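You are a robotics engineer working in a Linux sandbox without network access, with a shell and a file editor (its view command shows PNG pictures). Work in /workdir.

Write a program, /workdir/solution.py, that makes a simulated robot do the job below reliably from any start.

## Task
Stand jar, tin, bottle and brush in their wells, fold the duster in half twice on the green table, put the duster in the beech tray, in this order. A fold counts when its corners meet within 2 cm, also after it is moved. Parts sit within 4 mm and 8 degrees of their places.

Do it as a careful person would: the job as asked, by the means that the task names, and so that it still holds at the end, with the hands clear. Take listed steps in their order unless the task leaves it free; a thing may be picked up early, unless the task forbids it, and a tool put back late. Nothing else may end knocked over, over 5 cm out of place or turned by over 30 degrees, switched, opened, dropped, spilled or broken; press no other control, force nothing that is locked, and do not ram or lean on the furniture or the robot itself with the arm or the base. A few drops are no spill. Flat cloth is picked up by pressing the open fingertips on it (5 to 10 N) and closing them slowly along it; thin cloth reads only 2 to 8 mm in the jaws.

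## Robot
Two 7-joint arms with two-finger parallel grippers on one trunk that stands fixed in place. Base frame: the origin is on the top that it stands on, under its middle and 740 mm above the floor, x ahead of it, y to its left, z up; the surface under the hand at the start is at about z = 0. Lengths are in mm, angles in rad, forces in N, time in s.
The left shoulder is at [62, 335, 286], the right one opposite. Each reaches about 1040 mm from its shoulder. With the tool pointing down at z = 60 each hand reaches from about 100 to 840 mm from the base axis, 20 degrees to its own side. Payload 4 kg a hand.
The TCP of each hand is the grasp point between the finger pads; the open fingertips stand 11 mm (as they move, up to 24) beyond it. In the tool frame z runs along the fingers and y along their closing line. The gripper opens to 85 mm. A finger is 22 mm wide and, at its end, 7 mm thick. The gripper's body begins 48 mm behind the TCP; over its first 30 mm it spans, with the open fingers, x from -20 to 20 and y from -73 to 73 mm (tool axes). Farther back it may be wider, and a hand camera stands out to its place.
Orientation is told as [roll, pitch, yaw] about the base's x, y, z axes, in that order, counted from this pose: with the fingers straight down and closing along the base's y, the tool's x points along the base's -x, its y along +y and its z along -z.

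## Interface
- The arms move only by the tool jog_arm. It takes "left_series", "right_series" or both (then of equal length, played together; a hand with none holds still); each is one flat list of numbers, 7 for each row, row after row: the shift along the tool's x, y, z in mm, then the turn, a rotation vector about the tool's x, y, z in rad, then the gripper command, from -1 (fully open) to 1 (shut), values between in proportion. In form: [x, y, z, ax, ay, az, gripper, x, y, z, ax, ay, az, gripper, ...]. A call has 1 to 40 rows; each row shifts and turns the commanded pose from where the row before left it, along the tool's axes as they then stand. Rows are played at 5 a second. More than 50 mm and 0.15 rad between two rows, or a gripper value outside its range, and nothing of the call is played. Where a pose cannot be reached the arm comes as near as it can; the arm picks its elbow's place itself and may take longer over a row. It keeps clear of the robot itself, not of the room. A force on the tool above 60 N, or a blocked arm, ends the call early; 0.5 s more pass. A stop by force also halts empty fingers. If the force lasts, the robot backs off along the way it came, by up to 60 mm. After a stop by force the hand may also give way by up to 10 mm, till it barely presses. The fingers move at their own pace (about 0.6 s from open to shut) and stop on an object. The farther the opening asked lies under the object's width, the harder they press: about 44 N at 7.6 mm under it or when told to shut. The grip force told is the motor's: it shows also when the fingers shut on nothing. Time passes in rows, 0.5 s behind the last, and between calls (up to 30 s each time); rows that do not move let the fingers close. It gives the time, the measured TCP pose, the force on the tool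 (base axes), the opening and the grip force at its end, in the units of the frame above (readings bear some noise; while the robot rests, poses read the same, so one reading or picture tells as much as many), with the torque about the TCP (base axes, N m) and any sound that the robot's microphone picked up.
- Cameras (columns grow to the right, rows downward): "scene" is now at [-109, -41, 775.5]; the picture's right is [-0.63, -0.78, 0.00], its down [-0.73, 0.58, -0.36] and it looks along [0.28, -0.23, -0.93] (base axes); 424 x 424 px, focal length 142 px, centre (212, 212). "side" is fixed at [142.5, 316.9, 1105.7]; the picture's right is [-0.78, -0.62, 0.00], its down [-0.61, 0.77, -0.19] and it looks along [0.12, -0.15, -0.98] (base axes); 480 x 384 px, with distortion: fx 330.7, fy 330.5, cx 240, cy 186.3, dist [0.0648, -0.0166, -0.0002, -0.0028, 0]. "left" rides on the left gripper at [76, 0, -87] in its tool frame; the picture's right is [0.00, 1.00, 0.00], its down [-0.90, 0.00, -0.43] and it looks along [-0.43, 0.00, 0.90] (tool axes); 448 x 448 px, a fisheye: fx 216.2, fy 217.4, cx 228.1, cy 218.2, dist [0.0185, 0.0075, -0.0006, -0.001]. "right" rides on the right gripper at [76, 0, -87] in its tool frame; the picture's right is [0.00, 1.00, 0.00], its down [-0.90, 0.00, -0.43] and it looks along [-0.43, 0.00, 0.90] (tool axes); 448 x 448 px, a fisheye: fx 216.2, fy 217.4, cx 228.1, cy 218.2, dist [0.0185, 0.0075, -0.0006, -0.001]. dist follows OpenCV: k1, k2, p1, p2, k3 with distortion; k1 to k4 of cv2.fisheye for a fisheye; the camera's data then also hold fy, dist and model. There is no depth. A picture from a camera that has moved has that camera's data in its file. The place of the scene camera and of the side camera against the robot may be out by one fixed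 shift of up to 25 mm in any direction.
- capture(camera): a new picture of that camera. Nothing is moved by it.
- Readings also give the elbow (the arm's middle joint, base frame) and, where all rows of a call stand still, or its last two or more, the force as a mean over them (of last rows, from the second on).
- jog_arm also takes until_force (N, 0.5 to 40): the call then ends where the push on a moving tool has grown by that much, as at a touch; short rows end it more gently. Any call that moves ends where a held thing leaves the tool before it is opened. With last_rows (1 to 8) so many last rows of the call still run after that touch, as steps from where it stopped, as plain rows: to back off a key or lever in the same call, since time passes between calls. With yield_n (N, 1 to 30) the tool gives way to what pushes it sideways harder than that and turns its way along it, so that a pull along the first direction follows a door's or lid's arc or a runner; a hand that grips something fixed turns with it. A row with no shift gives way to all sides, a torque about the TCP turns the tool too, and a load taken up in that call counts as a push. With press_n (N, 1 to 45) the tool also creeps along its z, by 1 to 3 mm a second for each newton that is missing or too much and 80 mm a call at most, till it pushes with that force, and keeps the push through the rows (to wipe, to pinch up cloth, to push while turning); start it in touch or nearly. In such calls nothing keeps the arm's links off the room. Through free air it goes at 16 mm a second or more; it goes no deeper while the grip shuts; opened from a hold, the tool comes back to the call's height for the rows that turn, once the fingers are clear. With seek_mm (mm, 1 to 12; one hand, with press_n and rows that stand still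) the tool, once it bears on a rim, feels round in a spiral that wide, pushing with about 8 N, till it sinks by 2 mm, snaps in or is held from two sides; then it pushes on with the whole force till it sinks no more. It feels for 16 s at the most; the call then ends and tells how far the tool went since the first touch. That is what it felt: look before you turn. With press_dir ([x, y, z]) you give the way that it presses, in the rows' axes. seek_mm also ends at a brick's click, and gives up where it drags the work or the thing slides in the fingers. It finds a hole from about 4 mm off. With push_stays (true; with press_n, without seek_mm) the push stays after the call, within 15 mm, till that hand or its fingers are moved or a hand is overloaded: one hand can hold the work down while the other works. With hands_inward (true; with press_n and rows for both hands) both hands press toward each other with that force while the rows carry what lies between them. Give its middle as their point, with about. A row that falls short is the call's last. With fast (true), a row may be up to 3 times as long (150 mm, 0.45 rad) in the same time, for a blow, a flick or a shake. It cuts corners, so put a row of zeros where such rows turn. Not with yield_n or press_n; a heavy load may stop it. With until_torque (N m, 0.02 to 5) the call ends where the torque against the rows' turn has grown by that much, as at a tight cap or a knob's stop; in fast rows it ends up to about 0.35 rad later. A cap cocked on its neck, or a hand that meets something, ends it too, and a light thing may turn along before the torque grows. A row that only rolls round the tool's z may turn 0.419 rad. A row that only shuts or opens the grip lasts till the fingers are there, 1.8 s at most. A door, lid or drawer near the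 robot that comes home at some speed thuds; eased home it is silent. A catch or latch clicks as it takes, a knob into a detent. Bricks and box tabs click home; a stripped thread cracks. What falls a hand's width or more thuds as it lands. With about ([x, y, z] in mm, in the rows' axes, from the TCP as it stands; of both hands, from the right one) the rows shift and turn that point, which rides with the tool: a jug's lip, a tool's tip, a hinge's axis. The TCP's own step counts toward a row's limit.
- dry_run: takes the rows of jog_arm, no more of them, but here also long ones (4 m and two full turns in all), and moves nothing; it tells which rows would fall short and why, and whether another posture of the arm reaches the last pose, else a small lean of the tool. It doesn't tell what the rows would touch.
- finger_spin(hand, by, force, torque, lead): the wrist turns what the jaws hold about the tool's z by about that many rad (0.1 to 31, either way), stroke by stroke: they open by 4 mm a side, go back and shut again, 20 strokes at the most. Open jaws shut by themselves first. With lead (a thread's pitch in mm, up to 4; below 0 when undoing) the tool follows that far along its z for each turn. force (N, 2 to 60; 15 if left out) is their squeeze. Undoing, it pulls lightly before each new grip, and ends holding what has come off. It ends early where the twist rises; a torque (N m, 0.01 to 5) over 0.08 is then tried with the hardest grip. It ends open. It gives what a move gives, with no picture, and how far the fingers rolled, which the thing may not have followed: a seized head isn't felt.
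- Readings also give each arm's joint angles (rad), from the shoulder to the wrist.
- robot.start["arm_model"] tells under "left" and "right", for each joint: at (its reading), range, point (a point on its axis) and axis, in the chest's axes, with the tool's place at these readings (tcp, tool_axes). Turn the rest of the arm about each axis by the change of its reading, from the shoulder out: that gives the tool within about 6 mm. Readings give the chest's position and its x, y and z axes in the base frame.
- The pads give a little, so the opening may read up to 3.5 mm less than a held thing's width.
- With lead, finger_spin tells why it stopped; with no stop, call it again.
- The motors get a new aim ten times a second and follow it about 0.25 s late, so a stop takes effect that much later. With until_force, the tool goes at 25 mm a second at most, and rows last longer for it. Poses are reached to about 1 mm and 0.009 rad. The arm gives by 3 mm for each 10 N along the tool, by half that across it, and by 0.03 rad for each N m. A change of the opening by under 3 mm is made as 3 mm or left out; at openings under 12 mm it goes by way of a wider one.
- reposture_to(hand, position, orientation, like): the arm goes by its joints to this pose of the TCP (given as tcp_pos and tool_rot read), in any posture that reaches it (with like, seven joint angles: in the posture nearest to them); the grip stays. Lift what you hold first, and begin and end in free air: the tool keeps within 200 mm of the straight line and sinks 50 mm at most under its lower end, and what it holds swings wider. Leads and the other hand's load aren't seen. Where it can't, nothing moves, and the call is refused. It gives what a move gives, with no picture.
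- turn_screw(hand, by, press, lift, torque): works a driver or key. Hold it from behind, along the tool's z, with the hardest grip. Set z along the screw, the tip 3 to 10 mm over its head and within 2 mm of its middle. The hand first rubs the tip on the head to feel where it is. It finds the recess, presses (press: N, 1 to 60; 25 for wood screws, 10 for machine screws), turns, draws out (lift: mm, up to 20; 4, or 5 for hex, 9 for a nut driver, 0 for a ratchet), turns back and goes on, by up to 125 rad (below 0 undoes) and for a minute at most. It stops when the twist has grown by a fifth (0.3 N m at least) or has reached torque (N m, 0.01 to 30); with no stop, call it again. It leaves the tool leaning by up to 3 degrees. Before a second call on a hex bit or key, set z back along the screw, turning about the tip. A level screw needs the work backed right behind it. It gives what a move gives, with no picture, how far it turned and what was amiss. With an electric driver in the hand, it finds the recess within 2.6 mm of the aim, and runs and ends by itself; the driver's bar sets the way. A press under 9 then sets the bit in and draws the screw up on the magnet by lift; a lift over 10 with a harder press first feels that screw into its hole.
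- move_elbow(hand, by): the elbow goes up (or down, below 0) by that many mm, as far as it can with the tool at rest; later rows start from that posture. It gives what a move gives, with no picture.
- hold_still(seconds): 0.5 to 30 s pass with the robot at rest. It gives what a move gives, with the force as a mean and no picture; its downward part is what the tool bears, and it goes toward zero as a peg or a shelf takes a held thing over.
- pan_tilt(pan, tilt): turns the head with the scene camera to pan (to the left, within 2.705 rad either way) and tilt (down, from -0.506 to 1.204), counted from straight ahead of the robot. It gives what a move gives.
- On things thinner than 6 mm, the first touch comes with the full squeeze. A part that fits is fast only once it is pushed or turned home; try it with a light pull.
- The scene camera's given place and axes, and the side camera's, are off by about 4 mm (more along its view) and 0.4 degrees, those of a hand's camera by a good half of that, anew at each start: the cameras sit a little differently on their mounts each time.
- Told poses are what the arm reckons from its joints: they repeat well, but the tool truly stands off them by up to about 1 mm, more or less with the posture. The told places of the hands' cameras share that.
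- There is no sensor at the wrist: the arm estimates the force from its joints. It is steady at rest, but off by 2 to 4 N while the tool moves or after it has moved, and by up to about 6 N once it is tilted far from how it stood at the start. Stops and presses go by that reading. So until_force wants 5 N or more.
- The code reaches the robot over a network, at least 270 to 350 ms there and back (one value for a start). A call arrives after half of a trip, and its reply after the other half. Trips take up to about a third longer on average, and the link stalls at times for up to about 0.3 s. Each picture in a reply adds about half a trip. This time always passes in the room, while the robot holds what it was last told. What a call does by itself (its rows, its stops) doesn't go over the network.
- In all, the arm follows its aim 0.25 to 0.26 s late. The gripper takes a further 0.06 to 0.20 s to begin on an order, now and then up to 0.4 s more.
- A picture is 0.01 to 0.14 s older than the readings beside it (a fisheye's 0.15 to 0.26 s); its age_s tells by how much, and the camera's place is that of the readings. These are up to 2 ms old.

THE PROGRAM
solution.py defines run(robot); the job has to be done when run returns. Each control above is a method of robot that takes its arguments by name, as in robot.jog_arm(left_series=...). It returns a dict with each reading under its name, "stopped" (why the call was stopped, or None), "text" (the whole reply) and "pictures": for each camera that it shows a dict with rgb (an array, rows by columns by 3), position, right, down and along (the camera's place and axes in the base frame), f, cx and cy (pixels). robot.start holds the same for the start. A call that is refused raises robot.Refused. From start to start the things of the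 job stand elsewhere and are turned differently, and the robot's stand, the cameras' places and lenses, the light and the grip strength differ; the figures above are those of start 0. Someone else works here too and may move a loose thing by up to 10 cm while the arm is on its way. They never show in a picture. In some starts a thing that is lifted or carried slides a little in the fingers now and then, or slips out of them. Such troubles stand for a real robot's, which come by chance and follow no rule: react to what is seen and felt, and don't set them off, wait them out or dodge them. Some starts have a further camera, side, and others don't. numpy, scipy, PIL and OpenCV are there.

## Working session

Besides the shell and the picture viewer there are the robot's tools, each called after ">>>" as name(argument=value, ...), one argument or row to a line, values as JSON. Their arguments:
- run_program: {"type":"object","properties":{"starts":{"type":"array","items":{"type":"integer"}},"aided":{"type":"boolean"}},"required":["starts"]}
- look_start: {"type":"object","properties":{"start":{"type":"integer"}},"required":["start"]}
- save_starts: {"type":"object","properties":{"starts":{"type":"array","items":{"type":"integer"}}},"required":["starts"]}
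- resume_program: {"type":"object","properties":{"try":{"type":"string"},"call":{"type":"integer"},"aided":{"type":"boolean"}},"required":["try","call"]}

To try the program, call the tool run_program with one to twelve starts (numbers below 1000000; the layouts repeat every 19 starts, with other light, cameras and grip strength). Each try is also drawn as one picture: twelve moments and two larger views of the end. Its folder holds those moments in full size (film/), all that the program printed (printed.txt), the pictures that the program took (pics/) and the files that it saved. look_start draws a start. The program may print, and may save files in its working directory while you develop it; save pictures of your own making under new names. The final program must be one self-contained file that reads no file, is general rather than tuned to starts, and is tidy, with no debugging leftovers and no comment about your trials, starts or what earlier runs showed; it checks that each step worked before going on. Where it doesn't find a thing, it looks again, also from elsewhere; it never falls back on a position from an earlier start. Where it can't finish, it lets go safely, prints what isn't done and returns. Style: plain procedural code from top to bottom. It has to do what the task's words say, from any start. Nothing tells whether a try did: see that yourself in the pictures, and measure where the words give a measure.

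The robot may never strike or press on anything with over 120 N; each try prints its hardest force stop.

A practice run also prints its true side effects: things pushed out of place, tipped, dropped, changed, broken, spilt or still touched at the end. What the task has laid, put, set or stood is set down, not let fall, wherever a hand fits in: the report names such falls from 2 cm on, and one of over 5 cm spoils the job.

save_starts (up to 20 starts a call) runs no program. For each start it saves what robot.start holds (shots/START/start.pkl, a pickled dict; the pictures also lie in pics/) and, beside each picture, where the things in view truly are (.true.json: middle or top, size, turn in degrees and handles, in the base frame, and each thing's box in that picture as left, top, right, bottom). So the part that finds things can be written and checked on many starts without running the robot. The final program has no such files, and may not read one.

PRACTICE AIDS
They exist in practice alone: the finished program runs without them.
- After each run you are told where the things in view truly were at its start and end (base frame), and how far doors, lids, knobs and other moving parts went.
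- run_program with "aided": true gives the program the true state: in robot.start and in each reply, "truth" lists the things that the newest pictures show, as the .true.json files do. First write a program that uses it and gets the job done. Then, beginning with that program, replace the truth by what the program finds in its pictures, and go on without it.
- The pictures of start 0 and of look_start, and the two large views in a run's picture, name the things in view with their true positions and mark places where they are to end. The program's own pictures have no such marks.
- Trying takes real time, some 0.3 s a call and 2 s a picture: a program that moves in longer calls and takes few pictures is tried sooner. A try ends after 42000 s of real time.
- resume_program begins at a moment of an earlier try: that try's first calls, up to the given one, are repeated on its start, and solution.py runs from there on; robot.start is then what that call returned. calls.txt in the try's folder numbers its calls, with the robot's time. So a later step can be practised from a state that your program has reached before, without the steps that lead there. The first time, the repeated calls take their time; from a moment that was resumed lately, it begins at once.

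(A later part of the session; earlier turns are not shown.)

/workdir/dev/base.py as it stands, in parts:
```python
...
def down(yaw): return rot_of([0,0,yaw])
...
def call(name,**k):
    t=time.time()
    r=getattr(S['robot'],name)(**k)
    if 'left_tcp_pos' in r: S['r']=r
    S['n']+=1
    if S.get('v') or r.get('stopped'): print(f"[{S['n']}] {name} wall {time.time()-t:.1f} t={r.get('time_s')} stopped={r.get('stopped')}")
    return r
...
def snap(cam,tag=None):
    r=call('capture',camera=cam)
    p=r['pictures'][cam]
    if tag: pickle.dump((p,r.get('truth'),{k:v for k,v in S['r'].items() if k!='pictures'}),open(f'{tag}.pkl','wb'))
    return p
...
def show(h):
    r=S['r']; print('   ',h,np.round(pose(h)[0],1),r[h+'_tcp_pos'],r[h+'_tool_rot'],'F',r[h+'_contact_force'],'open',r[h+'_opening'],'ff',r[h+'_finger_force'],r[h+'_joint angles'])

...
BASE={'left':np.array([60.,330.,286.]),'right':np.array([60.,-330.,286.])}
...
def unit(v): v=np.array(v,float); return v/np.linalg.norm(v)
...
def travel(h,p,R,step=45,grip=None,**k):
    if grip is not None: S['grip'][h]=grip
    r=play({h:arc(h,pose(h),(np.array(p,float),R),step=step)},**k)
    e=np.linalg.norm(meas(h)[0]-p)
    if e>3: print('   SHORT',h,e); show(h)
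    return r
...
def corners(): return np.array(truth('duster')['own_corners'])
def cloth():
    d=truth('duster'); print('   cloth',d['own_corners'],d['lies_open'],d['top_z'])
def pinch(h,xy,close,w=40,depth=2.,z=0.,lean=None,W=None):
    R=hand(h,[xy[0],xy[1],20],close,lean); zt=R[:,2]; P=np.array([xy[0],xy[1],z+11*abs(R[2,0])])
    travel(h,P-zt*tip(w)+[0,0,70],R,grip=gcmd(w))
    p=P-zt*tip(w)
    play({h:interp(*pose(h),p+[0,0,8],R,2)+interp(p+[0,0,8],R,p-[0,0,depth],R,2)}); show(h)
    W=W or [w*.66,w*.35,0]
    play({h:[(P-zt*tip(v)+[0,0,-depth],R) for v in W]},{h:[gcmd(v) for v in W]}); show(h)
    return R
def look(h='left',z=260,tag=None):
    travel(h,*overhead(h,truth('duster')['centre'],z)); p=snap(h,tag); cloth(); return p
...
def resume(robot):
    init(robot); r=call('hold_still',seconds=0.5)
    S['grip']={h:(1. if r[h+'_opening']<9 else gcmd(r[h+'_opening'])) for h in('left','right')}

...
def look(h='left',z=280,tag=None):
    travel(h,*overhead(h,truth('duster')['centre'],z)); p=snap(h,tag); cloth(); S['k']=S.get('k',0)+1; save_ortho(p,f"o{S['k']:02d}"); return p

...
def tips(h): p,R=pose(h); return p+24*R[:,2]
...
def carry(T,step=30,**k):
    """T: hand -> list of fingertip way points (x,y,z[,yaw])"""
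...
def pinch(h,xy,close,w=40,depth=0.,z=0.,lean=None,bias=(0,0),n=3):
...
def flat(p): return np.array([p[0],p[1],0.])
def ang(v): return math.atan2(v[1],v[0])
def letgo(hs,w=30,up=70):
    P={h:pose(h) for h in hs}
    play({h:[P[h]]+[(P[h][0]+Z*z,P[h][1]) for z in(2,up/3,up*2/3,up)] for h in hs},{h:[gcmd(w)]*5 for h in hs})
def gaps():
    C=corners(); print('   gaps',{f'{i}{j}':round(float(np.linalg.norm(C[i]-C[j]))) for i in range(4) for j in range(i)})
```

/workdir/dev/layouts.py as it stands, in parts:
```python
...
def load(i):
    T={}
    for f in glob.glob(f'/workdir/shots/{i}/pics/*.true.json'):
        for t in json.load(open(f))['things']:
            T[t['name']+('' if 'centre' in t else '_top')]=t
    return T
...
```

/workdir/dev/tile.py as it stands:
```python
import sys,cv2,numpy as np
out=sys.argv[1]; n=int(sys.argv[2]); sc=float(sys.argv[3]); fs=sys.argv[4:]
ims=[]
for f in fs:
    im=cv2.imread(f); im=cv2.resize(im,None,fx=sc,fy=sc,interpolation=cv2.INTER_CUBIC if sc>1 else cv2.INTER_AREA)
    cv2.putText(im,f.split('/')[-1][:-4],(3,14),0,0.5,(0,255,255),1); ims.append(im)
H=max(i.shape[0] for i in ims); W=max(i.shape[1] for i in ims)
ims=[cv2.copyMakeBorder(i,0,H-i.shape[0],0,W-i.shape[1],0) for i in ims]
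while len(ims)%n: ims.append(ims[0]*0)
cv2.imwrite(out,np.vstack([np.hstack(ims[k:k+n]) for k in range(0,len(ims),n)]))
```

View /workdir/out/lay.png

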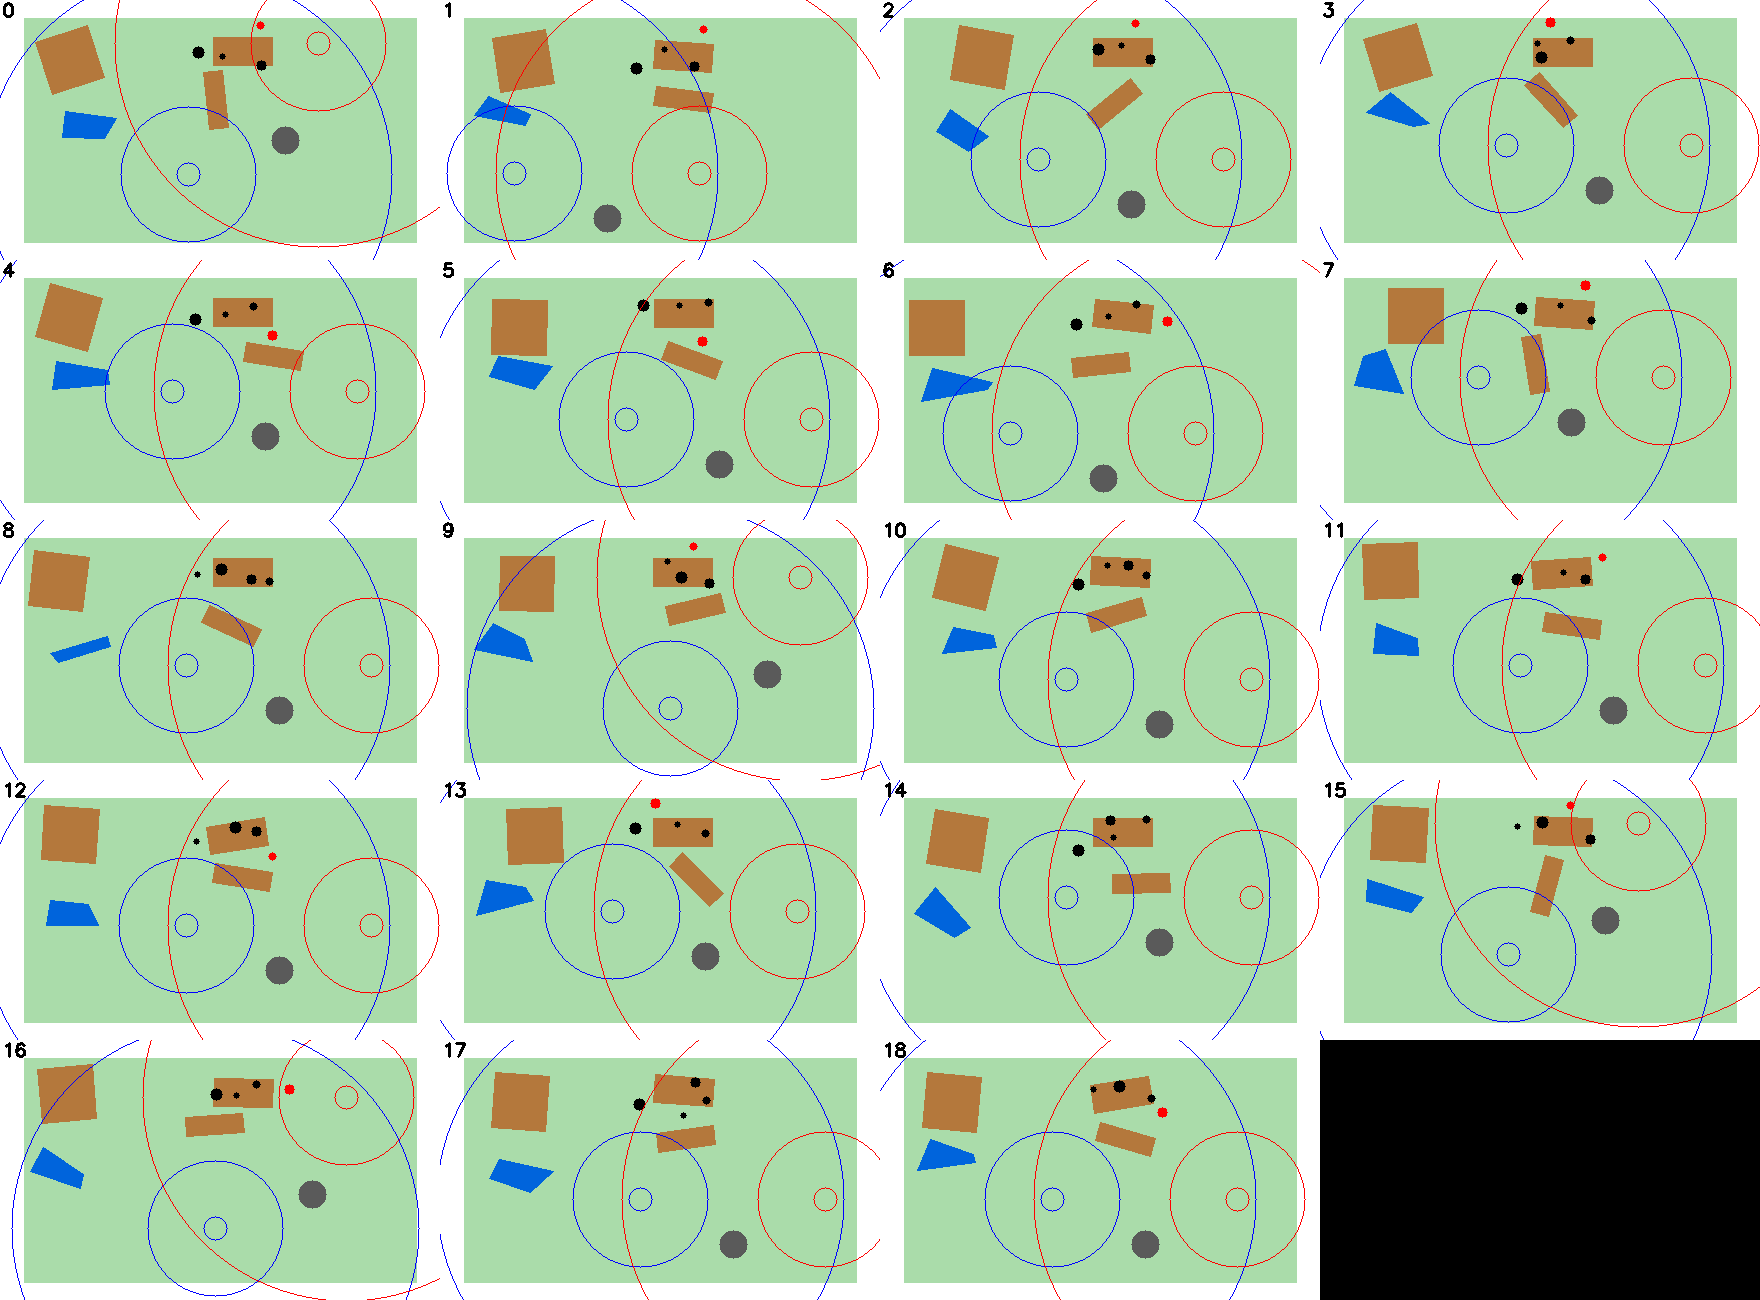

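View /workdir/start0/pics/000_side.png

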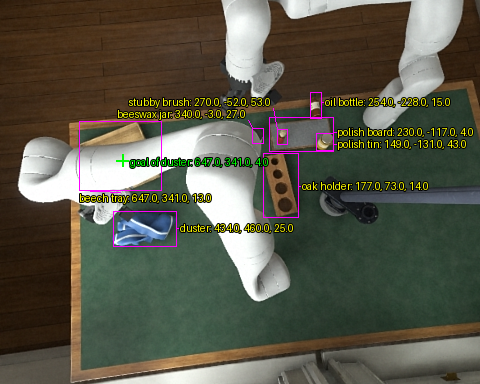

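```bash
cd /workdir && python3 -c "
import pickle,numpy as np
s=pickle.load(open('shots/0/start.pkl','rb'))
print(s.keys())
import pprint; pprint.pprint(s['arm_model'],width=200)
for i in range(19):
    s=pickle.load(open(f'shots/{i}/start.pkl','rb'))
    print(i,s['left_tcp_pos'],s['left_tool_rot'],s['left_joint angles'],s['right_tcp_pos'],s['right_joint angles'],s['head pan, tilt'] if 'head pan, tilt' in s else '',list(s['pictures']))
"; cat runs/012_start9/printed.txt | cut -c1-400 | tail -n 20
```

```text
dict_keys(['stopped', 'text', 'time_s', 'left_tcp_pos', 'left_tool_rot', 'left_contact_force', 'left_wrist_torque', 'left_opening', 'left_finger_force', 'left_joint angles', 'left_elbow', 'right_tcp_pos', 'right_tool_rot', 'right_contact_force', 'right_wrist_torque', 'right_opening', 'right_finger_force', 'right_joint angles', 'right_elbow', 'chest position', 'chest axes', 'head pan, tilt', 'pictures', 'arm_model'])
{'left': {'at': [0.46635, 0.45693, 1.00391, 1.67325, -0.40492, 1.23691, -2.51502],
          'axis': [[0.0, 0.0, -1.0], [0.4497, 0.8932, 0.0], [0.394, -0.1984, 0.8974], [-0.4346, 0.8201, 0.3721], [0.7653, 0.5541, -0.3274], [-0.5865, 0.8099, -0.0002], [0.0004, 0.0001, -1.0]],
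          'point': [[60.0, 330.0, -128.3], [62.4, 334.8, 0.0], [148.2, 298.8, 188.8], [233.9, 251.8, 375.3], [396.1, 362.1, 304.6], [477.3, 420.6, 270.0], [477.5, 420.5, 102.5]],
          'range': [[-3.05433, 3.05433], [-2.19911, 2.19911], [-3.05433, 3.05433], [0.03491, 2.53073], [-3.05433, 3.05433], [-2.04204, 2.04204], [-3.05433, 3.05433]],
          'slides': [False, False, False, False, False, False, False],
          'tcp': [477.5, 420.5, -39.5],
          'tool_axes': [[-1.0, -0.0002, -0.0004], [-0.0002, 1.0, 0.0001], [0.0004, 0.0001, -1.0]]},
 'right': {'at': [0.84526, 0.39741, 0.00489, 1.29311, -0.00227, 1.45054, 2.30191],
           'axis': [[0.0, 0.0, 1.0], [-0.7481, 0.6636, 0.0], [-0.2568, -0.2895, -0.9221], [-0.7451, 0.667, -0.0019], [-0.6624, -0.7396, 0.1194], [-0.7449, 0.6672, 0.0003], [-0.0001, -0.0006, 1.0]],
           'point': [[60.0, -330.0, -128.3], [64.0, -333.6, 0.0], [122.8, -276.9, 194.0], [172.1, -211.7, 388.0], [305.4, -53.3, 363.1], [375.4, 25.1, 350.5], [375.3, 25.3, 183.0]],
           'range': [[-3.05433, 3.05433], [-2.19911, 2.19911], [-3.05433, 3.05433], [0.03491, 2.53073], [-3.05433, 3.05433], [-2.04204, 2.04204], [-3.05433, 3.05433]],
           'slides': [False, False, False, False, False, False, False],
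           'tcp': [375.3, 25.4, 41.0],
           'tool_axes': [[-1.0, -0.0007, -0.0001], [-0.0007, 1.0, 0.0006], [0.0001, 0.0006, -1.0]]}}
0 [477.6, 420.6, 246.2] [0.0, 0.0, 0.0] [0.466, 0.457, 1.004, 1.674, -0.405, 1.237, -2.515] [375.3, 25.5, 326.7] [0.845, 0.398, 0.005, 1.293, -0.002, 1.45, 2.302] [-0.677, 1.201] ['scene', 'right', 'left', 'side']
1 [438.2, 139.3, 259.7] [0.0, 0.0, 0.0] [0.003, 0.393, -0.653, 1.614, 0.251, 1.22, 2.435] [426.4, -171.9, 350.8] [-0.18, 0.295, -0.796, 1.463, 0.211, 1.473, 2.525] [-0.382, 1.201] ['scene', 'right', 'left', 'side']
2 [390.8, 469.3, 338.3] [0.0, 0.0, 0.0] [-0.007, 0.115, 0.452, 1.644, -0.051, 1.393, -2.676] [375.0, 32.8, 353.6] [0.855, 0.407, 0.002, 1.194, -0.002, 1.541, 2.288] [0.229, 1.201] ['scene', 'right', 'left', 'side']
3 [410.2, 476.4, 268.1] [0.0, -0.002, -0.002] [0.059, 0.225, 0.569, 1.765, -0.131, 1.189, -2.592] [373.7, 42.9, 258.5] [0.86, 0.463, -0.012, 1.414, 0.005, 1.265, 2.269] [0.089, 1.201] ['scene', 'right', 'left', 'side']
4 [426.3, 619.8, 284.3] [0.002, 0.002, 0.0] [-0.464, 0.401, 0.311, 1.438, -0.122, 1.321, -2.36] [374.8, 31.2, 247.5] [0.838, 0.452, -0.019, 1.468, 0.009, 1.222, 2.283] [0.264, 1.201] ['scene', 'right', 'left', 'side']
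5 [436.1, 613.3, 263.6] [0.0, 0.0, 0.0] [-0.461, 0.422, 0.281, 1.471, -0.12, 1.264, -2.386] [375.8, 6.0, 327.8] [0.859, 0.363, 0.07, 1.342, -0.026, 1.438, 2.351] [0.4, 1.201] ['scene', 'right', 'left', 'side']
6 [454.0, 528.1, 308.3] [0.0, 0.0, 0.0] [-0.037, 0.353, 0.621, 1.478, -0.206, 1.377, -2.473] [373.3, 38.6, 272.5] [0.864, 0.443, 0.003, 1.396, -0.003, 1.3, 2.283] [-0.002, 1.173] ['scene', 'right', 'left', 'side']
7 [445.4, 606.4, 291.0] [0.0, 0.0, 0.0] [-0.354, 0.422, 0.419, 1.4, -0.171, 1.356, -2.365] [372.1, 52.8, 353.9] [0.887, 0.44, 0.005, 1.141, -0.003, 1.559, 2.26] [0.169, 1.243] ['scene', 'right', 'left', 'side']
8 [399.0, 620.7, 327.7] [0.0, 0.0, 0.0] [-0.501, 0.33, 0.305, 1.4, -0.099, 1.426, -2.335] [371.5, 58.4, 225.5] [0.883, 0.513, -0.016, 1.442, 0.009, 1.187, 2.243] [0.134, 1.201] ['scene', 'right', 'left', 'side']
9 [506.7, 540.6, 245.7] [0.002, 0.0, 0.001] [-0.079, 0.524, 0.592, 1.433, -0.295, 1.274, -2.449] [375.1, -28.5, 266.3] [0.747, 0.34, -0.017, 1.576, 0.005, 1.225, 2.375] [-0.321, 1.201] ['scene', 'right', 'left', 'side']
10 [428.8, 618.1, 265.1] [0.0, 0.0, -0.002] [-0.398, 0.422, 0.403, 1.482, -0.169, 1.271, -2.321] [373.1, 50.8, 284.4] [0.894, 0.457, 0.021, 1.335, -0.009, 1.349, 2.267] [0.398, 1.201] ['scene', 'right', 'left', 'side']
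11 [416.2, 549.4, 338.6] [0.0, -0.001, 0.0] [-0.134, 0.274, 0.571, 1.471, -0.148, 1.438, -2.433] [374.6, 34.1, 290.9] [0.853, 0.428, -0.003, 1.361, 0.002, 1.353, 2.285] [0.237, 1.201] ['scene', 'right', 'left', 'side']
12 [443.3, 597.0, 288.8] [0.0, 0.0, 0.0] [-0.33, 0.407, 0.426, 1.431, -0.168, 1.34, -2.377] [374.9, 32.8, 245.1] [0.852, 0.456, -0.002, 1.47, 0.0, 1.215, 2.288] [0.176, 1.201] ['scene', 'right', 'left', 'side']
13 [373.5, 503.7, 331.0] [0.0, 0.0, 0.0] [-0.15, 0.117, 0.412, 1.663, -0.047, 1.372, -2.573] [375.6, 14.8, 250.0] [0.794, 0.426, -0.049, 1.503, 0.021, 1.215, 2.297] [0.283, 1.201] ['scene', 'right', 'left', 'side']
14 [428.3, 457.2, 275.1] [0.0, 0.001, -0.002] [0.3, 0.276, 0.822, 1.723, -0.213, 1.236, -2.567] [376.1, 0.1, 268.7] [0.803, 0.386, -0.002, 1.499, 0.0, 1.257, 2.335] [0.195, 1.201] ['scene', 'right', 'left', 'side']
15 [484.7, 452.4, 284.6] [0.0, 0.0, 0.001] [0.122, 0.365, 0.583, 1.531, -0.206, 1.306, -2.66] [374.7, -35.8, 333.4] [0.674, 0.293, -0.105, 1.426, 0.03, 1.424, 2.363] [-0.632, 1.201] ['scene', 'right', 'left', 'side']
16 [419.0, 424.0, 352.8] [0.001, 0.0, 0.0] [0.374, 0.155, 0.756, 1.578, -0.106, 1.45, -2.752] [374.2, -38.3, 335.9] [0.66, 0.288, -0.119, 1.428, 0.035, 1.429, 2.365] [-0.419, 1.201] ['scene', 'right', 'left', 'side']
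17 [464.0, 543.6, 261.3] [0.0, 0.002, 0.0] [-0.133, 0.414, 0.529, 1.531, -0.215, 1.257, -2.45] [452.4, 82.0, 296.3] [0.841, 0.649, 0.075, 0.969, -0.045, 1.524, 2.361] [0.253, 1.147] ['scene', 'right', 'left', 'side']
18 [435.8, 613.0, 311.1] [0.0, 0.002, -0.003] [-0.37, 0.403, 0.429, 1.363, -0.166, 1.41, -2.344] [373.7, 44.4, 254.6] [0.862, 0.468, -0.014, 1.419, 0.007, 1.255, 2.265] [0.262, 1.201] ['scene', 'right', 'left', 'side']
Traceback (most recent call last):
  File "solution.py", line 234, in run
    pinch('right',(C[2]+e*22+n*24)[:2],ang(n),w=36,bias=n[:2]*16); cloth()
    ~~~~~^^^^^^^^^^^^^^^^^^^^^^^^^^^^^^^^^^^^^^^^^^^^^^^^^^^^^^^^
  File "solution.py", line 218, in pinch
    r=play({h:[(P-zt*tip(v)+[0,0,-depth]+B*(1-v/w),R) for v in W]},{h:[gcmd(v) for v in W]}); show(h)
  File "solution.py", line 43, in play
    r=call('jog_arm',**arg,**k)
  File "solution.py", line 16, in call
    r=getattr(S['robot'],name)(**k)
Refused: row 1 steps farther than a row can; nothing moved
```

```bash
cd /workdir && python3 dev/tile.py out/t.png 4 1 shots/{0,3,7,12}/pics/000_scene.png shots/{0,3,7,12}/pics/000_right.png shots/{0,3,7,12}/pics/000_left.png; cat shots/3/pics/000_left.json; python3 -c "
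import sys; sys.path.insert(0,'dev')
from layouts import *
for i in range(19):
    T=load(i); print(i,[(n[:10],T[n]['centre'],T[n]['tilt'],T[n]['yaw']) for n in('beeswax jar','polish tin','oil bottle','stubby brush','oak holder')])
"
```

```text
{"position": [335.0, 476.8, 355.8], "right": [0.0039, 1.0, -0.0002], "down": [0.9019, -0.0035, 0.4319], "along": [0.4319, -0.0018, -0.9019], "f": 216.2, "cx": 228.1, "cy": 218.2, "fy": 217.4, "dist": [0.0185, 0.0075, -0.0006, -0.001], "model": "fisheye", "age_s": 0.254}0 [('beeswax ja', [340.0, -3.0, 27.0], 0, 108.0), ('polish tin', [149.0, -131.0, 43.0], 0, -45.0), ('oil bottle', [254.0, -228.0, 15.0], 90, -135.0), ('stubby bru', [270.0, -52.0, 53.0], 0, 97.0), ('oak holder', [177.0, 73.0, 14.0], 0, -39.0)]
1 [('beeswax ja', [436.0, -104.0, 27.0], 0, -14.0), ('polish tin', [444.0, -311.0, 43.0], 0, -168.0), ('oil bottle', [575.0, -342.0, 15.0], 90, 86.0), ('stubby bru', [504.0, -205.0, 53.0], 0, -139.0), ('oak holder', [326.0, -272.0, 14.0], 0, 83.0)]
2 [('beeswax ja', [456.0, 116.0, 35.0], 0, -144.0), ('polish tin', [418.0, -67.0, 43.0], 0, -46.0), ('oil bottle', [546.0, -15.0, 15.0], 90, -92.0), ('stubby bru', [468.0, 34.0, 53.0], 0, 96.0), ('oak holder', [260.0, 60.0, 14.0], 0, -51.0)]
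3 [('beeswax ja', [377.0, 208.0, 35.0], 0, 90.0), ('polish tin', [500.0, 174.0, 19.0], 90, 90.0), ('oil bottle', [436.0, 102.0, 50.0], 0, -179.0), ('stubby bru', [427.0, 220.0, 53.0], 0, -1.0), ('oak holder', [223.0, 172.0, 14.0], 0, 42.0)]
4 [('beeswax ja', [317.0, 249.0, 27.0], 0, 160.0), ('polish tin', [261.0, -27.0, 19.0], 90, -89.0), ('oil bottle', [365.0, 43.0, 50.0], 0, -15.0), ('stubby bru', [337.0, 142.0, 53.0], 0, -23.0), ('oak holder', [187.0, -29.0, 14.0], 0, 81.0)]
5 [('beeswax ja', [467.0, 270.0, 27.0], 0, 82.0), ('polish tin', [341.0, 59.0, 19.0], 90, 87.0), ('oil bottle', [479.0, 38.0, 50.0], 0, 8.0), ('stubby bru', [469.0, 143.0, 53.0], 0, 90.0), ('oak holder', [272.0, 97.0, 14.0], 0, 70.0)]
6 [('beeswax ja', [452.0, 95.0, 27.0], 0, -3.0), ('polish tin', [463.0, -228.0, 19.0], 90, -10.0), ('oil bottle', [521.0, -117.0, 50.0], 0, -102.0), ('stubby bru', [481.0, -17.0, 53.0], 0, 133.0), ('oak holder', [306.0, 8.0, 14.0], 0, -84.0)]
7 [('beeswax ja', [309.0, 179.0, 27.0], 0, -73.0), ('polish tin', [390.0, -52.0, 19.0], 90, -92.0), ('oil bottle', [265.0, -71.0, 50.0], 0, 40.0), ('stubby bru', [318.0, 40.0, 53.0], 0, 86.0), ('oak holder', [109.0, 128.0, 14.0], 0, -171.0)]
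8 [('beeswax ja', [406.0, 208.0, 35.0], 0, -64.0), ('polish tin', [369.0, 100.0, 43.0], 0, 90.0), ('oil bottle', [363.0, 35.0, 50.0], 0, -103.0), ('stubby bru', [385.0, 292.0, 45.0], 0, 93.0), ('oak holder', [203.0, 170.0, 14.0], 0, 65.0)]
9 [('beeswax ja', [361.0, -27.0, 35.0], 0, 114.0), ('polish tin', [276.0, -83.0, 43.0], 0, -30.0), ('oil bottle', [410.0, -137.0, 15.0], 90, -135.0), ('stubby bru', [435.0, -33.0, 53.0], 0, -133.0), ('oak holder', [246.0, 18.0, 14.0], 0, 58.0)]
10 [('beeswax ja', [402.0, 289.0, 27.0], 0, 87.0), ('polish tin', [470.0, 109.0, 43.0], 0, -38.0), ('oil bottle', [433.0, 44.0, 50.0], 0, -130.0), ('stubby bru', [467.0, 185.0, 53.0], 0, -175.0), ('oak holder', [293.0, 153.0, 14.0], 0, -73.0)]
11 [('beeswax ja', [367.0, 343.0, 27.0], 0, -50.0), ('polish tin', [367.0, 101.0, 43.0], 0, 75.0), ('oil bottle', [447.0, 40.0, 15.0], 90, -172.0), ('stubby bru', [394.0, 178.0, 53.0], 0, -104.0), ('oak holder', [202.0, 147.0, 14.0], 0, -98.0)]
12 [('beeswax ja', [413.0, 156.0, 35.0], 0, 146.0), ('polish tin', [396.0, 82.0, 43.0], 0, 174.0), ('oil bottle', [308.0, 25.0, 15.0], 90, -71.0), ('stubby bru', [362.0, 297.0, 45.0], 0, 8.0), ('oak holder', [233.0, 132.0, 14.0], 0, 81.0)]
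13 [('beeswax ja', [358.0, 249.0, 27.0], 0, -24.0), ('polish tin', [446.0, 177.0, 19.0], 90, 89.0), ('oil bottle', [339.0, 0.0, 50.0], 0, 166.0), ('stubby bru', [373.0, 98.0, 53.0], 0, 90.0), ('oak holder', [175.0, 33.0, 14.0], 0, 45.0)]
14 [('beeswax ja', [230.0, 290.0, 27.0], 0, -69.0), ('polish tin', [336.0, 175.0, 43.0], 0, -179.0), ('oil bottle', [339.0, 46.0, 50.0], 0, 66.0), ('stubby bru', [275.0, 163.0, 53.0], 0, 134.0), ('oak holder', [111.0, 64.0, 14.0], 0, -89.0)]
15 [('beeswax ja', [304.0, -90.0, 35.0], 0, 16.0), ('polish tin', [141.0, -168.0, 43.0], 0, -113.0), ('oil bottle', [277.0, -203.0, 15.0], 90, 44.0), ('stubby bru', [358.0, -14.0, 45.0], 0, -95.0), ('oak holder', [134.0, 60.0, 14.0], 0, -60.0)]
16 [('beeswax ja', [397.0, -10.0, 35.0], 0, 130.0), ('polish tin', [223.0, -206.0, 19.0], 90, -47.0), ('oil bottle', [319.0, -135.0, 50.0], 0, 59.0), ('stubby bru', [342.0, -56.0, 53.0], 0, 147.0), ('oak holder', [323.0, 73.0, 14.0], 0, -131.0)]
17 [('beeswax ja', [402.0, 336.0, 27.0], 0, -117.0), ('polish tin', [478.0, 134.0, 43.0], 0, -93.0), ('oil bottle', [414.0, 95.0, 50.0], 0, -146.0), ('stubby bru', [362.0, 177.0, 45.0], 0, -1.0), ('oak holder', [278.0, 169.0, 14.0], 0, 98.0)]
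18 [('beeswax ja', [465.0, 92.0, 35.0], 0, 156.0), ('polish tin', [373.0, -60.0, 19.0], 90, 103.0), ('oil bottle', [421.0, -22.0, 50.0], 0, -141.0), ('stubby bru', [456.0, 185.0, 53.0], 0, -134.0), ('oak holder', [276.0, 70.0, 14.0], 0, 74.0)]
```

View /workdir/out/t.png

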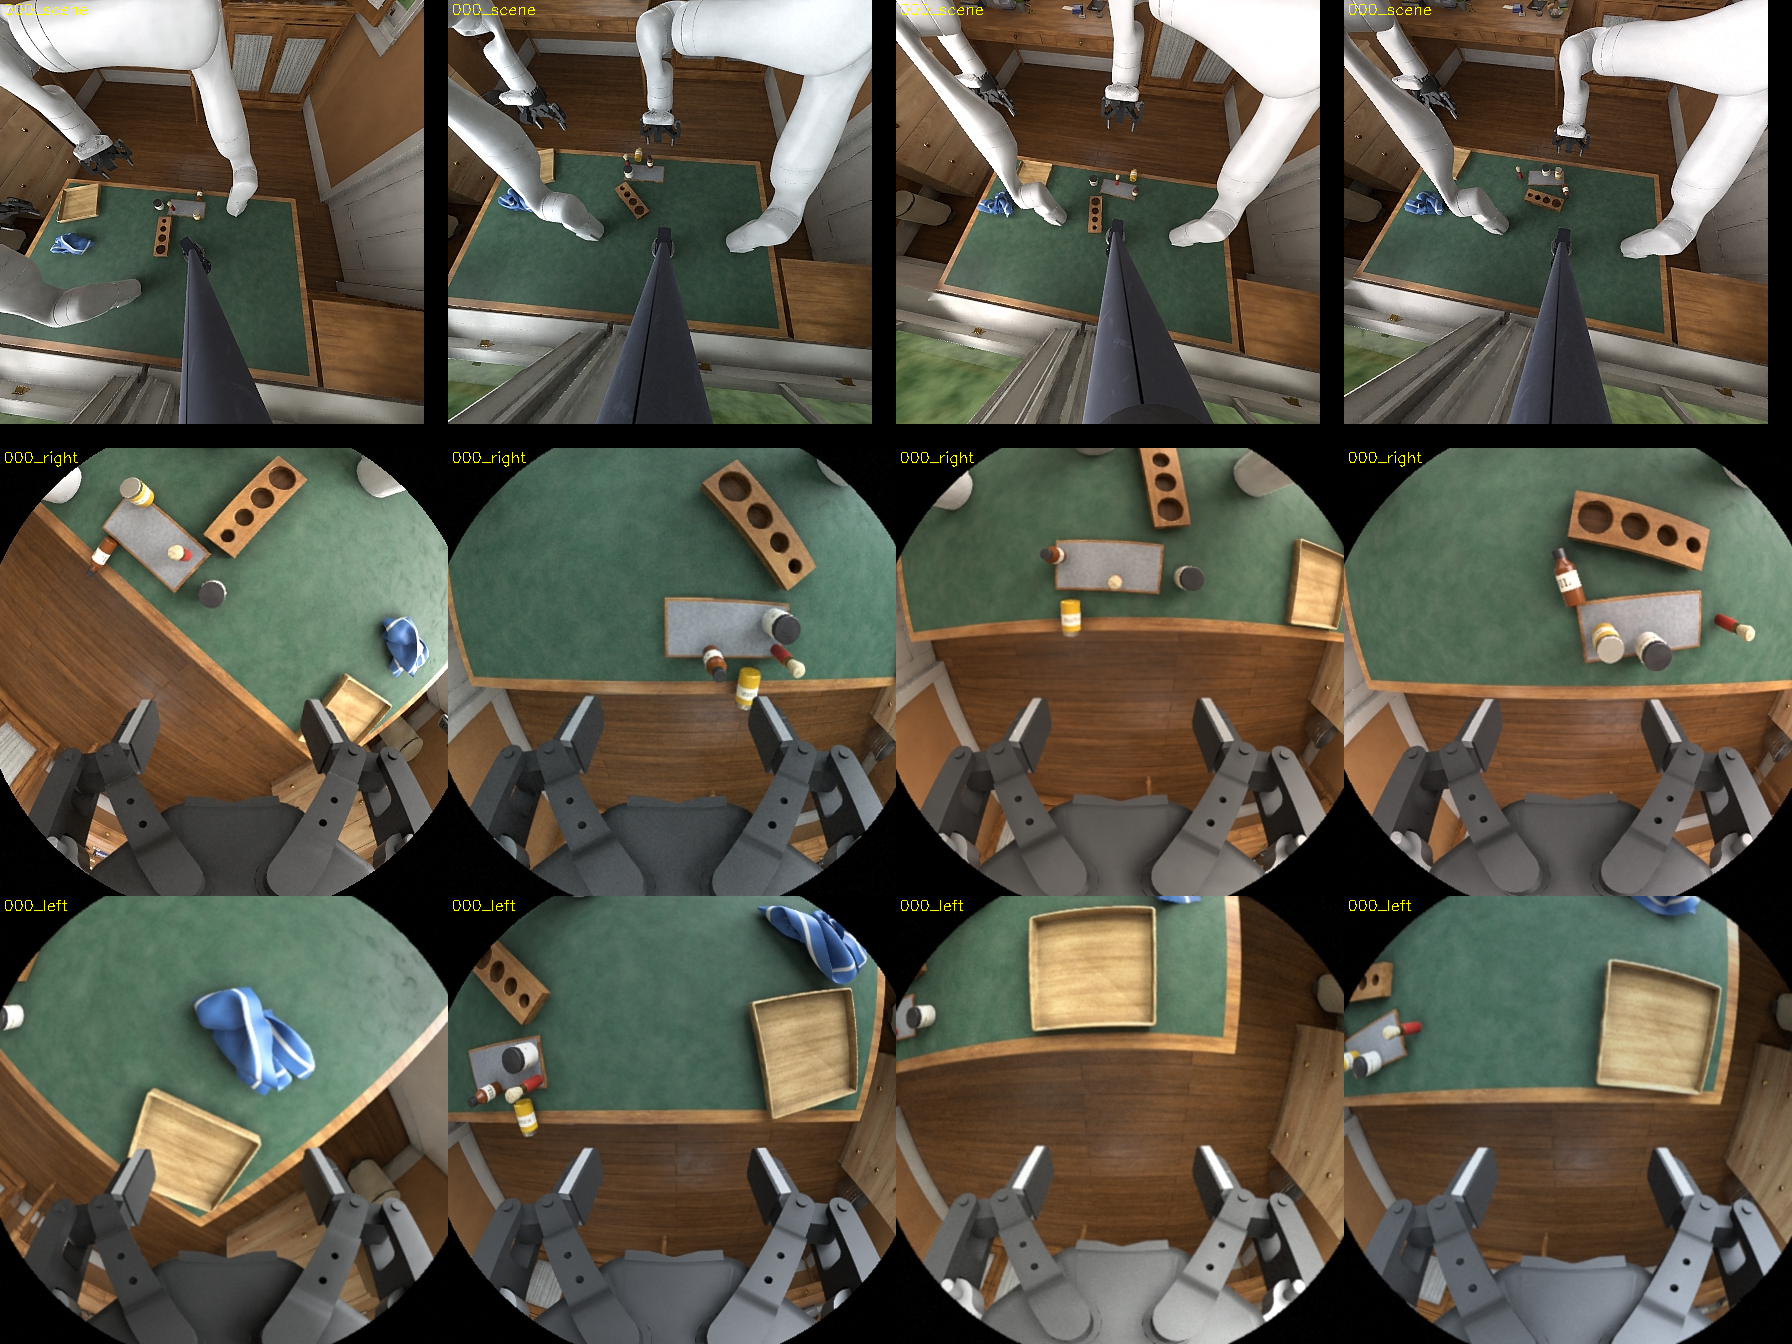

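```bash
cd /workdir && cat > dev/e11.py <<'EOF'
def run(robot):
    resume(robot)
    snap('left'); C=corners(); cloth(); show('left'); show('right')
    travel('left',[400,600,300],down(np.pi+.6))
    d=unit([34,-126,0])
    pinch('right',(C[2]+unit(flat(C[0]-C[2]))*42)[:2],ang(d),w=36,bias=-d[:2]*16); cloth()
    t=flat(tips('right'))
    carry({'right':[t+Z*8,t+d*165+Z*8]},step=25); cloth()
    letgo(['right']); cloth()
    travel('right',[300,-60,330],down(np.pi+.6))
    look(z=280)
    for h in BASE: print(call('move_elbow',hand=h,by=200)['text'][-300:]); show(h)
EOF
cat dev/base.py dev/e11.py > solution.py
```

```text
(no output)
```

>>> resume_program(
  try="010_start9",
  call=72,
  aided=true,
)

```text
start 9: the program ran to its end; ended at 174 s after 13 calls; force stops 0; side effects: none; picture: runs/013_start9/film.png
truly, at the start (base frame, mm): oak holder middle [246.0, 18.0, 14.0], turned 58.0 degrees; beeswax jar middle [361.0, -27.0, 35.0], turned 114.0 degrees; polish tin middle [276.0, -83.0, 43.0], turned -30.0 degrees; oil bottle middle [410.0, -137.0, 15.0], turned -135.0 degrees; stubby brush middle [435.0, -33.0, 53.0], turned -133.0 degrees; duster middle [639.0, 600.0, 24.0], its own corners [[613.0, 649.0, 6.0], [717.0, 640.0, 4.0], [720.0, 562.0, 1.0], [525.0, 562.0, 11.0]], 20% lying open; green table top [230.0, 209.0, 0.0], turned 45.0 degrees; beech tray top [736.0, 378.0, 4.0], turned 44.0 degrees; polish board middle [371.0, -46.0, 4.0], turned 45.0 degrees; beech tray middle [736.0, 378.0, 13.0], turned 44.0 degrees
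truly, at the end (base frame, mm): oak holder middle [246.0, 18.0, 14.0], turned 58.0 degrees; beeswax jar middle [361.0, -27.0, 35.0], turned 114.0 degrees; polish tin middle [276.0, -83.0, 43.0], turned -30.0 degrees; oil bottle middle [410.0, -137.0, 15.0], turned -135.0 degrees; stubby brush middle [435.0, -33.0, 53.0], turned -133.0 degrees; duster middle [452.0, 222.0, 2.0], its own corners [[447.0, 444.0, 1.0], [233.0, 214.0, 2.0], [431.0, 43.0, 1.0], [669.0, 228.0, 1.0]], 95% lying open; green table top [230.0, 209.0, 0.0], turned 45.0 degrees; beech tray top [768.0, 381.0, 4.0], turned 42.0 degrees; polish board middle [371.0, -46.0, 4.0], turned 45.0 degrees
   cloth [[448.0, 607.0, 1.0], [206.0, 403.0, 2.0], [408.0, 167.0, 1.0], [642.0, 368.0, 11.0]] 0.99 11.0
    left [351.9 373.8 279.7] [351.9, 373.8, 279.7] [0.0, 0.005, -2.995] F [0.1, -0.3, -2.5] open 29.4 ff 0.1 [-0.726, 0.024, -0.581, 1.934, 0.014, 1.183, -0.005]
    right [300.3 -59.6 331.5] [300.3, -59.6, 331.5] [0.005, -0.003, -3.14] F [-0.4, 0.7, -1.0] open 29.4 ff 0.1 [0.888, 0.131, 0.054, 1.639, -0.005, 1.379, -0.833]
    right [411.8 208.8  22.2] [410.4, 208.7, 24.7] [-0.003, 0.0, -2.878] F [1.7, 1.1, 2.4] open 36.3 ff 0.1 [0.988, 1.066, -0.007, 1.019, 0.005, 1.054, -0.731]
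    right [407.6 224.3  24. ] [406.2, 224.9, 26.7] [-0.005, -0.003, -2.878] F [0.5, 1.1, 2.8] open 1.9 ff 21.6 [1.005, 1.094, -0.007, 0.949, 0.0, 1.098, -0.745]
['time_s: 159.6', "right joints allow a turn about the tool's z of: [2.618, -4.189]"]
   cloth [[445.0, 602.0, 1.0], [209.0, 396.0, 2.0], [389.0, 204.0, 1.0], [643.0, 364.0, 1.0]] 0.95 19.0
   cloth [[447.0, 444.0, 1.0], [233.0, 214.0, 2.0], [432.0, 44.0, 1.0], [669.0, 228.0, 1.0]] 0.95 24.0
   cloth [[447.0, 444.0, 1.0], [233.0, 214.0, 2.0], [431.0, 43.0, 1.0], [669.0, 228.0, 1.0]] 0.95 24.0
   cloth [[447.0, 444.0, 1.0], [233.0, 214.0, 2.0], [431.0, 43.0, 1.0], [669.0, 228.0, 1.0]] 0.95 24.0
0.15, 0.18, 0.05]
right_opening: 30.1
right_finger_force: 0.0
right_joint angles: [0.709, 0.133, -0.148, 1.642, 0.017, 1.368, -0.258]
right_elbow: [105.0, -297.9, 702.9]
chest position: [0.1, -0.1, 285.9]
chest axes: [[1.0, 0.0, 0.0], [0.0, 1.0, 0.0], [0.0, 0.0, 1.0]]
head pan, tilt: [-0.321, 1.201]
    left [378.7 242.2 280. ] [377.8, 242.1, 280.7] [0.003, -0.002, 2.871] F [1.5, -0.8, -2.4] open 29.4 ff 0.0 [-0.401, 0.143, -0.749, 1.836, 0.101, 1.204, -0.108]
ht_joint angles: [0.709, 0.133, -0.148, 1.642, 0.017, 1.368, -0.258]
right_elbow: [105.0, -297.9, 702.9]
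right hand out of reach, approached as far as the arm can: row 1
chest position: [0.1, -0.1, 285.9]
chest axes: [[1.0, 0.0, 0.0], [0.0, 1.0, 0.0], [0.0, 0.0, 1.0]]
head pan, tilt: [-0.321, 1.201]
    right [300. -60. 330.] [299.9, -60.6, 329.8] [-0.002, -0.003, -2.541] F [0.4, 1.3, -0.8] open 30.1 ff 0.1 [0.709, 0.133, -0.148, 1.642, 0.017, 1.368, -0.258]
```

View /workdir/runs/013_start9/o01.png

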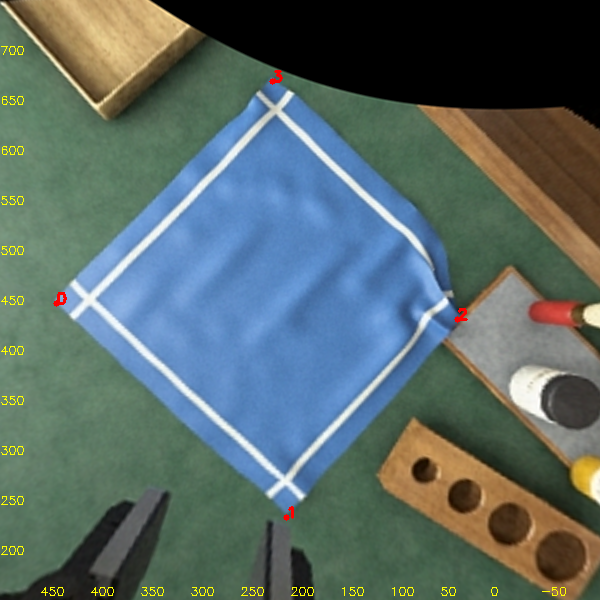

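```bash
cd /workdir; tail -n 14 runs/013_start9/calls.txt | cut -c1-150
```

```text
72 147.6 s capture
73 149.0 s hold_still
74 149.3 s capture
75 152.3 s jog_arm
76 155.6 s jog_arm
77 157.3 s jog_arm
78 159.6 s jog_arm
79 162.8 s jog_arm
80 165.0 s jog_arm
81 167.2 s jog_arm
82 170.8 s jog_arm
83 171.1 s capture
84 172.4 s move_elbow
85 173.5 s move_elbow
```

```bash
cd /workdir && cat > dev/e12.py <<'EOF'
def run(robot):
    resume(robot)
    snap('left'); C=corners()
    e=unit(flat(C[0]-C[1])); n=np.array([e[1],-e[0],0]); print(n)
    travel('left',[430,520,250],down(np.pi))
    pinch('right',(C[1]+e*28+n*12)[:2],ang(e),w=36,bias=e[:2]*16); cloth(); C=corners()
    pinch('left',(C[0]-e*28+n*12)[:2],ang(e),w=36,bias=-e[:2]*16); cloth()
    t={h:flat(tips(h)) for h in BASE}
    carry({h:[t[h]+Z*10,t[h]-n*30+e*40+Z*10] for h in t}); cloth(); C=corners()
    t={h:flat(tips(h)) for h in BASE}
    g={'left':flat(C[3])-e*44-n*12,'right':flat(C[2])+e*44-n*12}
    carry({h:[t[h]+(g[h]-t[h])*s+Z*z for s,z in((.15,65),(.4,105),(.6,105),(.85,60))] for h in t},step=25); cloth(); snap('left'); snap('right')
    carry({h:[g[h]+Z*14] for h in t},step=15); cloth(); snap('left'); snap('right'); print(g)
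    letgo(list(BASE)); cloth(); gaps()
    travel('right',[300,-60,330],down(np.pi))
    look(z=220)
EOF
cat dev/base.py dev/e12.py > solution.py
```

```text
(no output)
```

>>> resume_program(
  try="013_start9",
  call=83,
  aided=true,
)

```text
start 9: the program ran to its end; ended at 208 s after 20 calls; force stops 0; side effects: none; picture: runs/014_start9/film.png
truly, at the start (base frame, mm): oak holder middle [246.0, 18.0, 14.0], turned 58.0 degrees; beeswax jar middle [361.0, -27.0, 35.0], turned 114.0 degrees; polish tin middle [276.0, -83.0, 43.0], turned -30.0 degrees; oil bottle middle [410.0, -137.0, 15.0], turned -135.0 degrees; stubby brush middle [435.0, -33.0, 53.0], turned -133.0 degrees; duster middle [639.0, 600.0, 24.0], its own corners [[613.0, 649.0, 6.0], [717.0, 640.0, 4.0], [720.0, 562.0, 1.0], [525.0, 562.0, 11.0]], 20% lying open; green table top [230.0, 209.0, 0.0], turned 45.0 degrees; beech tray top [736.0, 378.0, 4.0], turned 44.0 degrees; polish board middle [371.0, -46.0, 4.0], turned 45.0 degrees; beech tray middle [736.0, 378.0, 13.0], turned 44.0 degrees
truly, at the end (base frame, mm): oak holder middle [246.0, 18.0, 14.0], turned 58.0 degrees; beeswax jar middle [361.0, -27.0, 35.0], turned 114.0 degrees; polish tin middle [276.0, -83.0, 43.0], turned -30.0 degrees; oil bottle middle [410.0, -137.0, 15.0], turned -135.0 degrees; stubby brush middle [435.0, -33.0, 53.0], turned -133.0 degrees; duster middle [524.0, 191.0, 4.0], its own corners [[646.0, 277.0, 6.0], [452.0, 101.0, 3.0], [451.0, 46.0, 2.0], [671.0, 268.0, 2.0]], 43% lying open; green table top [230.0, 209.0, 0.0], turned 45.0 degrees; beech tray top [768.0, 381.0, 4.0], turned 42.0 degrees; polish board middle [371.0, -46.0, 4.0], turned 45.0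 degrees; beech tray middle [768.0, 381.0, 13.0], turned 42.0 degrees
[ 0.7321129  -0.68118331  0.        ]
    right [260.9 226.3  22.2] [260.3, 226.4, 24.4] [0.0, 0.007, -0.751] F [0.9, 0.2, 2.3] open 36.3 ff 0.1 [1.012, 1.005, -0.422, 1.269, 0.431, 0.951, 0.883]
    right [271.8 238.   24. ] [271.4, 238.8, 25.7] [0.0, 0.007, -0.751] F [-1.0, 0.7, 2.7] open 2.5 ff 30.9 [1.011, 1.035, -0.424, 1.196, 0.428, 0.995, 0.909]
['time_s: 183.6', "right joints allow a turn about the tool's z of: [4.712, -2.443]"]
   cloth [[447.0, 444.0, 1.0], [254.0, 238.0, 1.0], [431.0, 43.0, 1.0], [669.0, 228.0, 1.0]] 0.93 23.0
    left [436.7 415.3  22.2] [437.1, 415.5, 24.5] [0.002, -0.002, 2.39] F [0.6, 0.4, 4.8] open 36.0 ff 0.2 [-0.555, 0.719, -0.469, 2.044, 0.637, 0.527, 0.374]
    left [425.8 403.6  24. ] [426.5, 403.8, 25.9] [-0.004, -0.003, 2.388] F [1.4, 0.0, 4.4] open 2.5 ff 34.6 [-0.52, 0.696, -0.454, 2.087, 0.646, 0.496, 0.332]
['time_s: 188.8', "left joints allow a turn about the tool's z of: [3.316, -5.061]"]
   cloth [[427.0, 421.0, 1.0], [254.0, 238.0, 1.0], [431.0, 44.0, 1.0], [670.0, 229.0, 1.0]] 0.9 23.0
   cloth [[430.0, 470.0, 1.0], [260.0, 286.0, 1.0], [443.0, 54.0, 1.0], [670.0, 271.0, 1.0]] 0.92 24.0
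   cloth [[596.0, 290.0, 45.0], [427.0, 129.0, 45.0], [443.0, 54.0, 1.0], [670.0, 271.0, 1.0]] 0.41 73.0
   cloth [[629.0, 263.0, 3.0], [451.0, 99.0, 3.0], [452.0, 46.0, 3.0], [671.0, 268.0, 2.0]] 0.42 27.0
{'left': array([631.24257962, 246.96123204,   0.        ]), 'right': array([464.18671075,  94.38716736,   0.        ])}
   cloth [[646.0, 277.0, 6.0], [452.0, 101.0, 3.0], [451.0, 46.0, 2.0], [671.0, 268.0, 2.0]] 0.43 31.0
   gaps {'10': 262, '20': 302, '21': 55, '30': 27, '31': 275, '32': 313}
   cloth [[646.0, 277.0, 6.0], [452.0, 101.0, 3.0], [451.0, 46.0, 2.0], [671.0, 268.0, 2.0]] 0.43 31.0
```

```bash
cd /workdir; d=$(ls -d runs/* | tail -n 1); ls $d/pics; python3 dev/tile.py out/t.png 3 1 $(ls $d/pics/*.png | tail -n 5) $d/o01.png
```

```text
114_left.json
114_left.png
116_left.json
116_left.png
128_left.json
128_left.png
129_right.json
129_right.png
132_left.json
132_left.png
133_right.json
133_right.png
137_left.json
137_left.png
```

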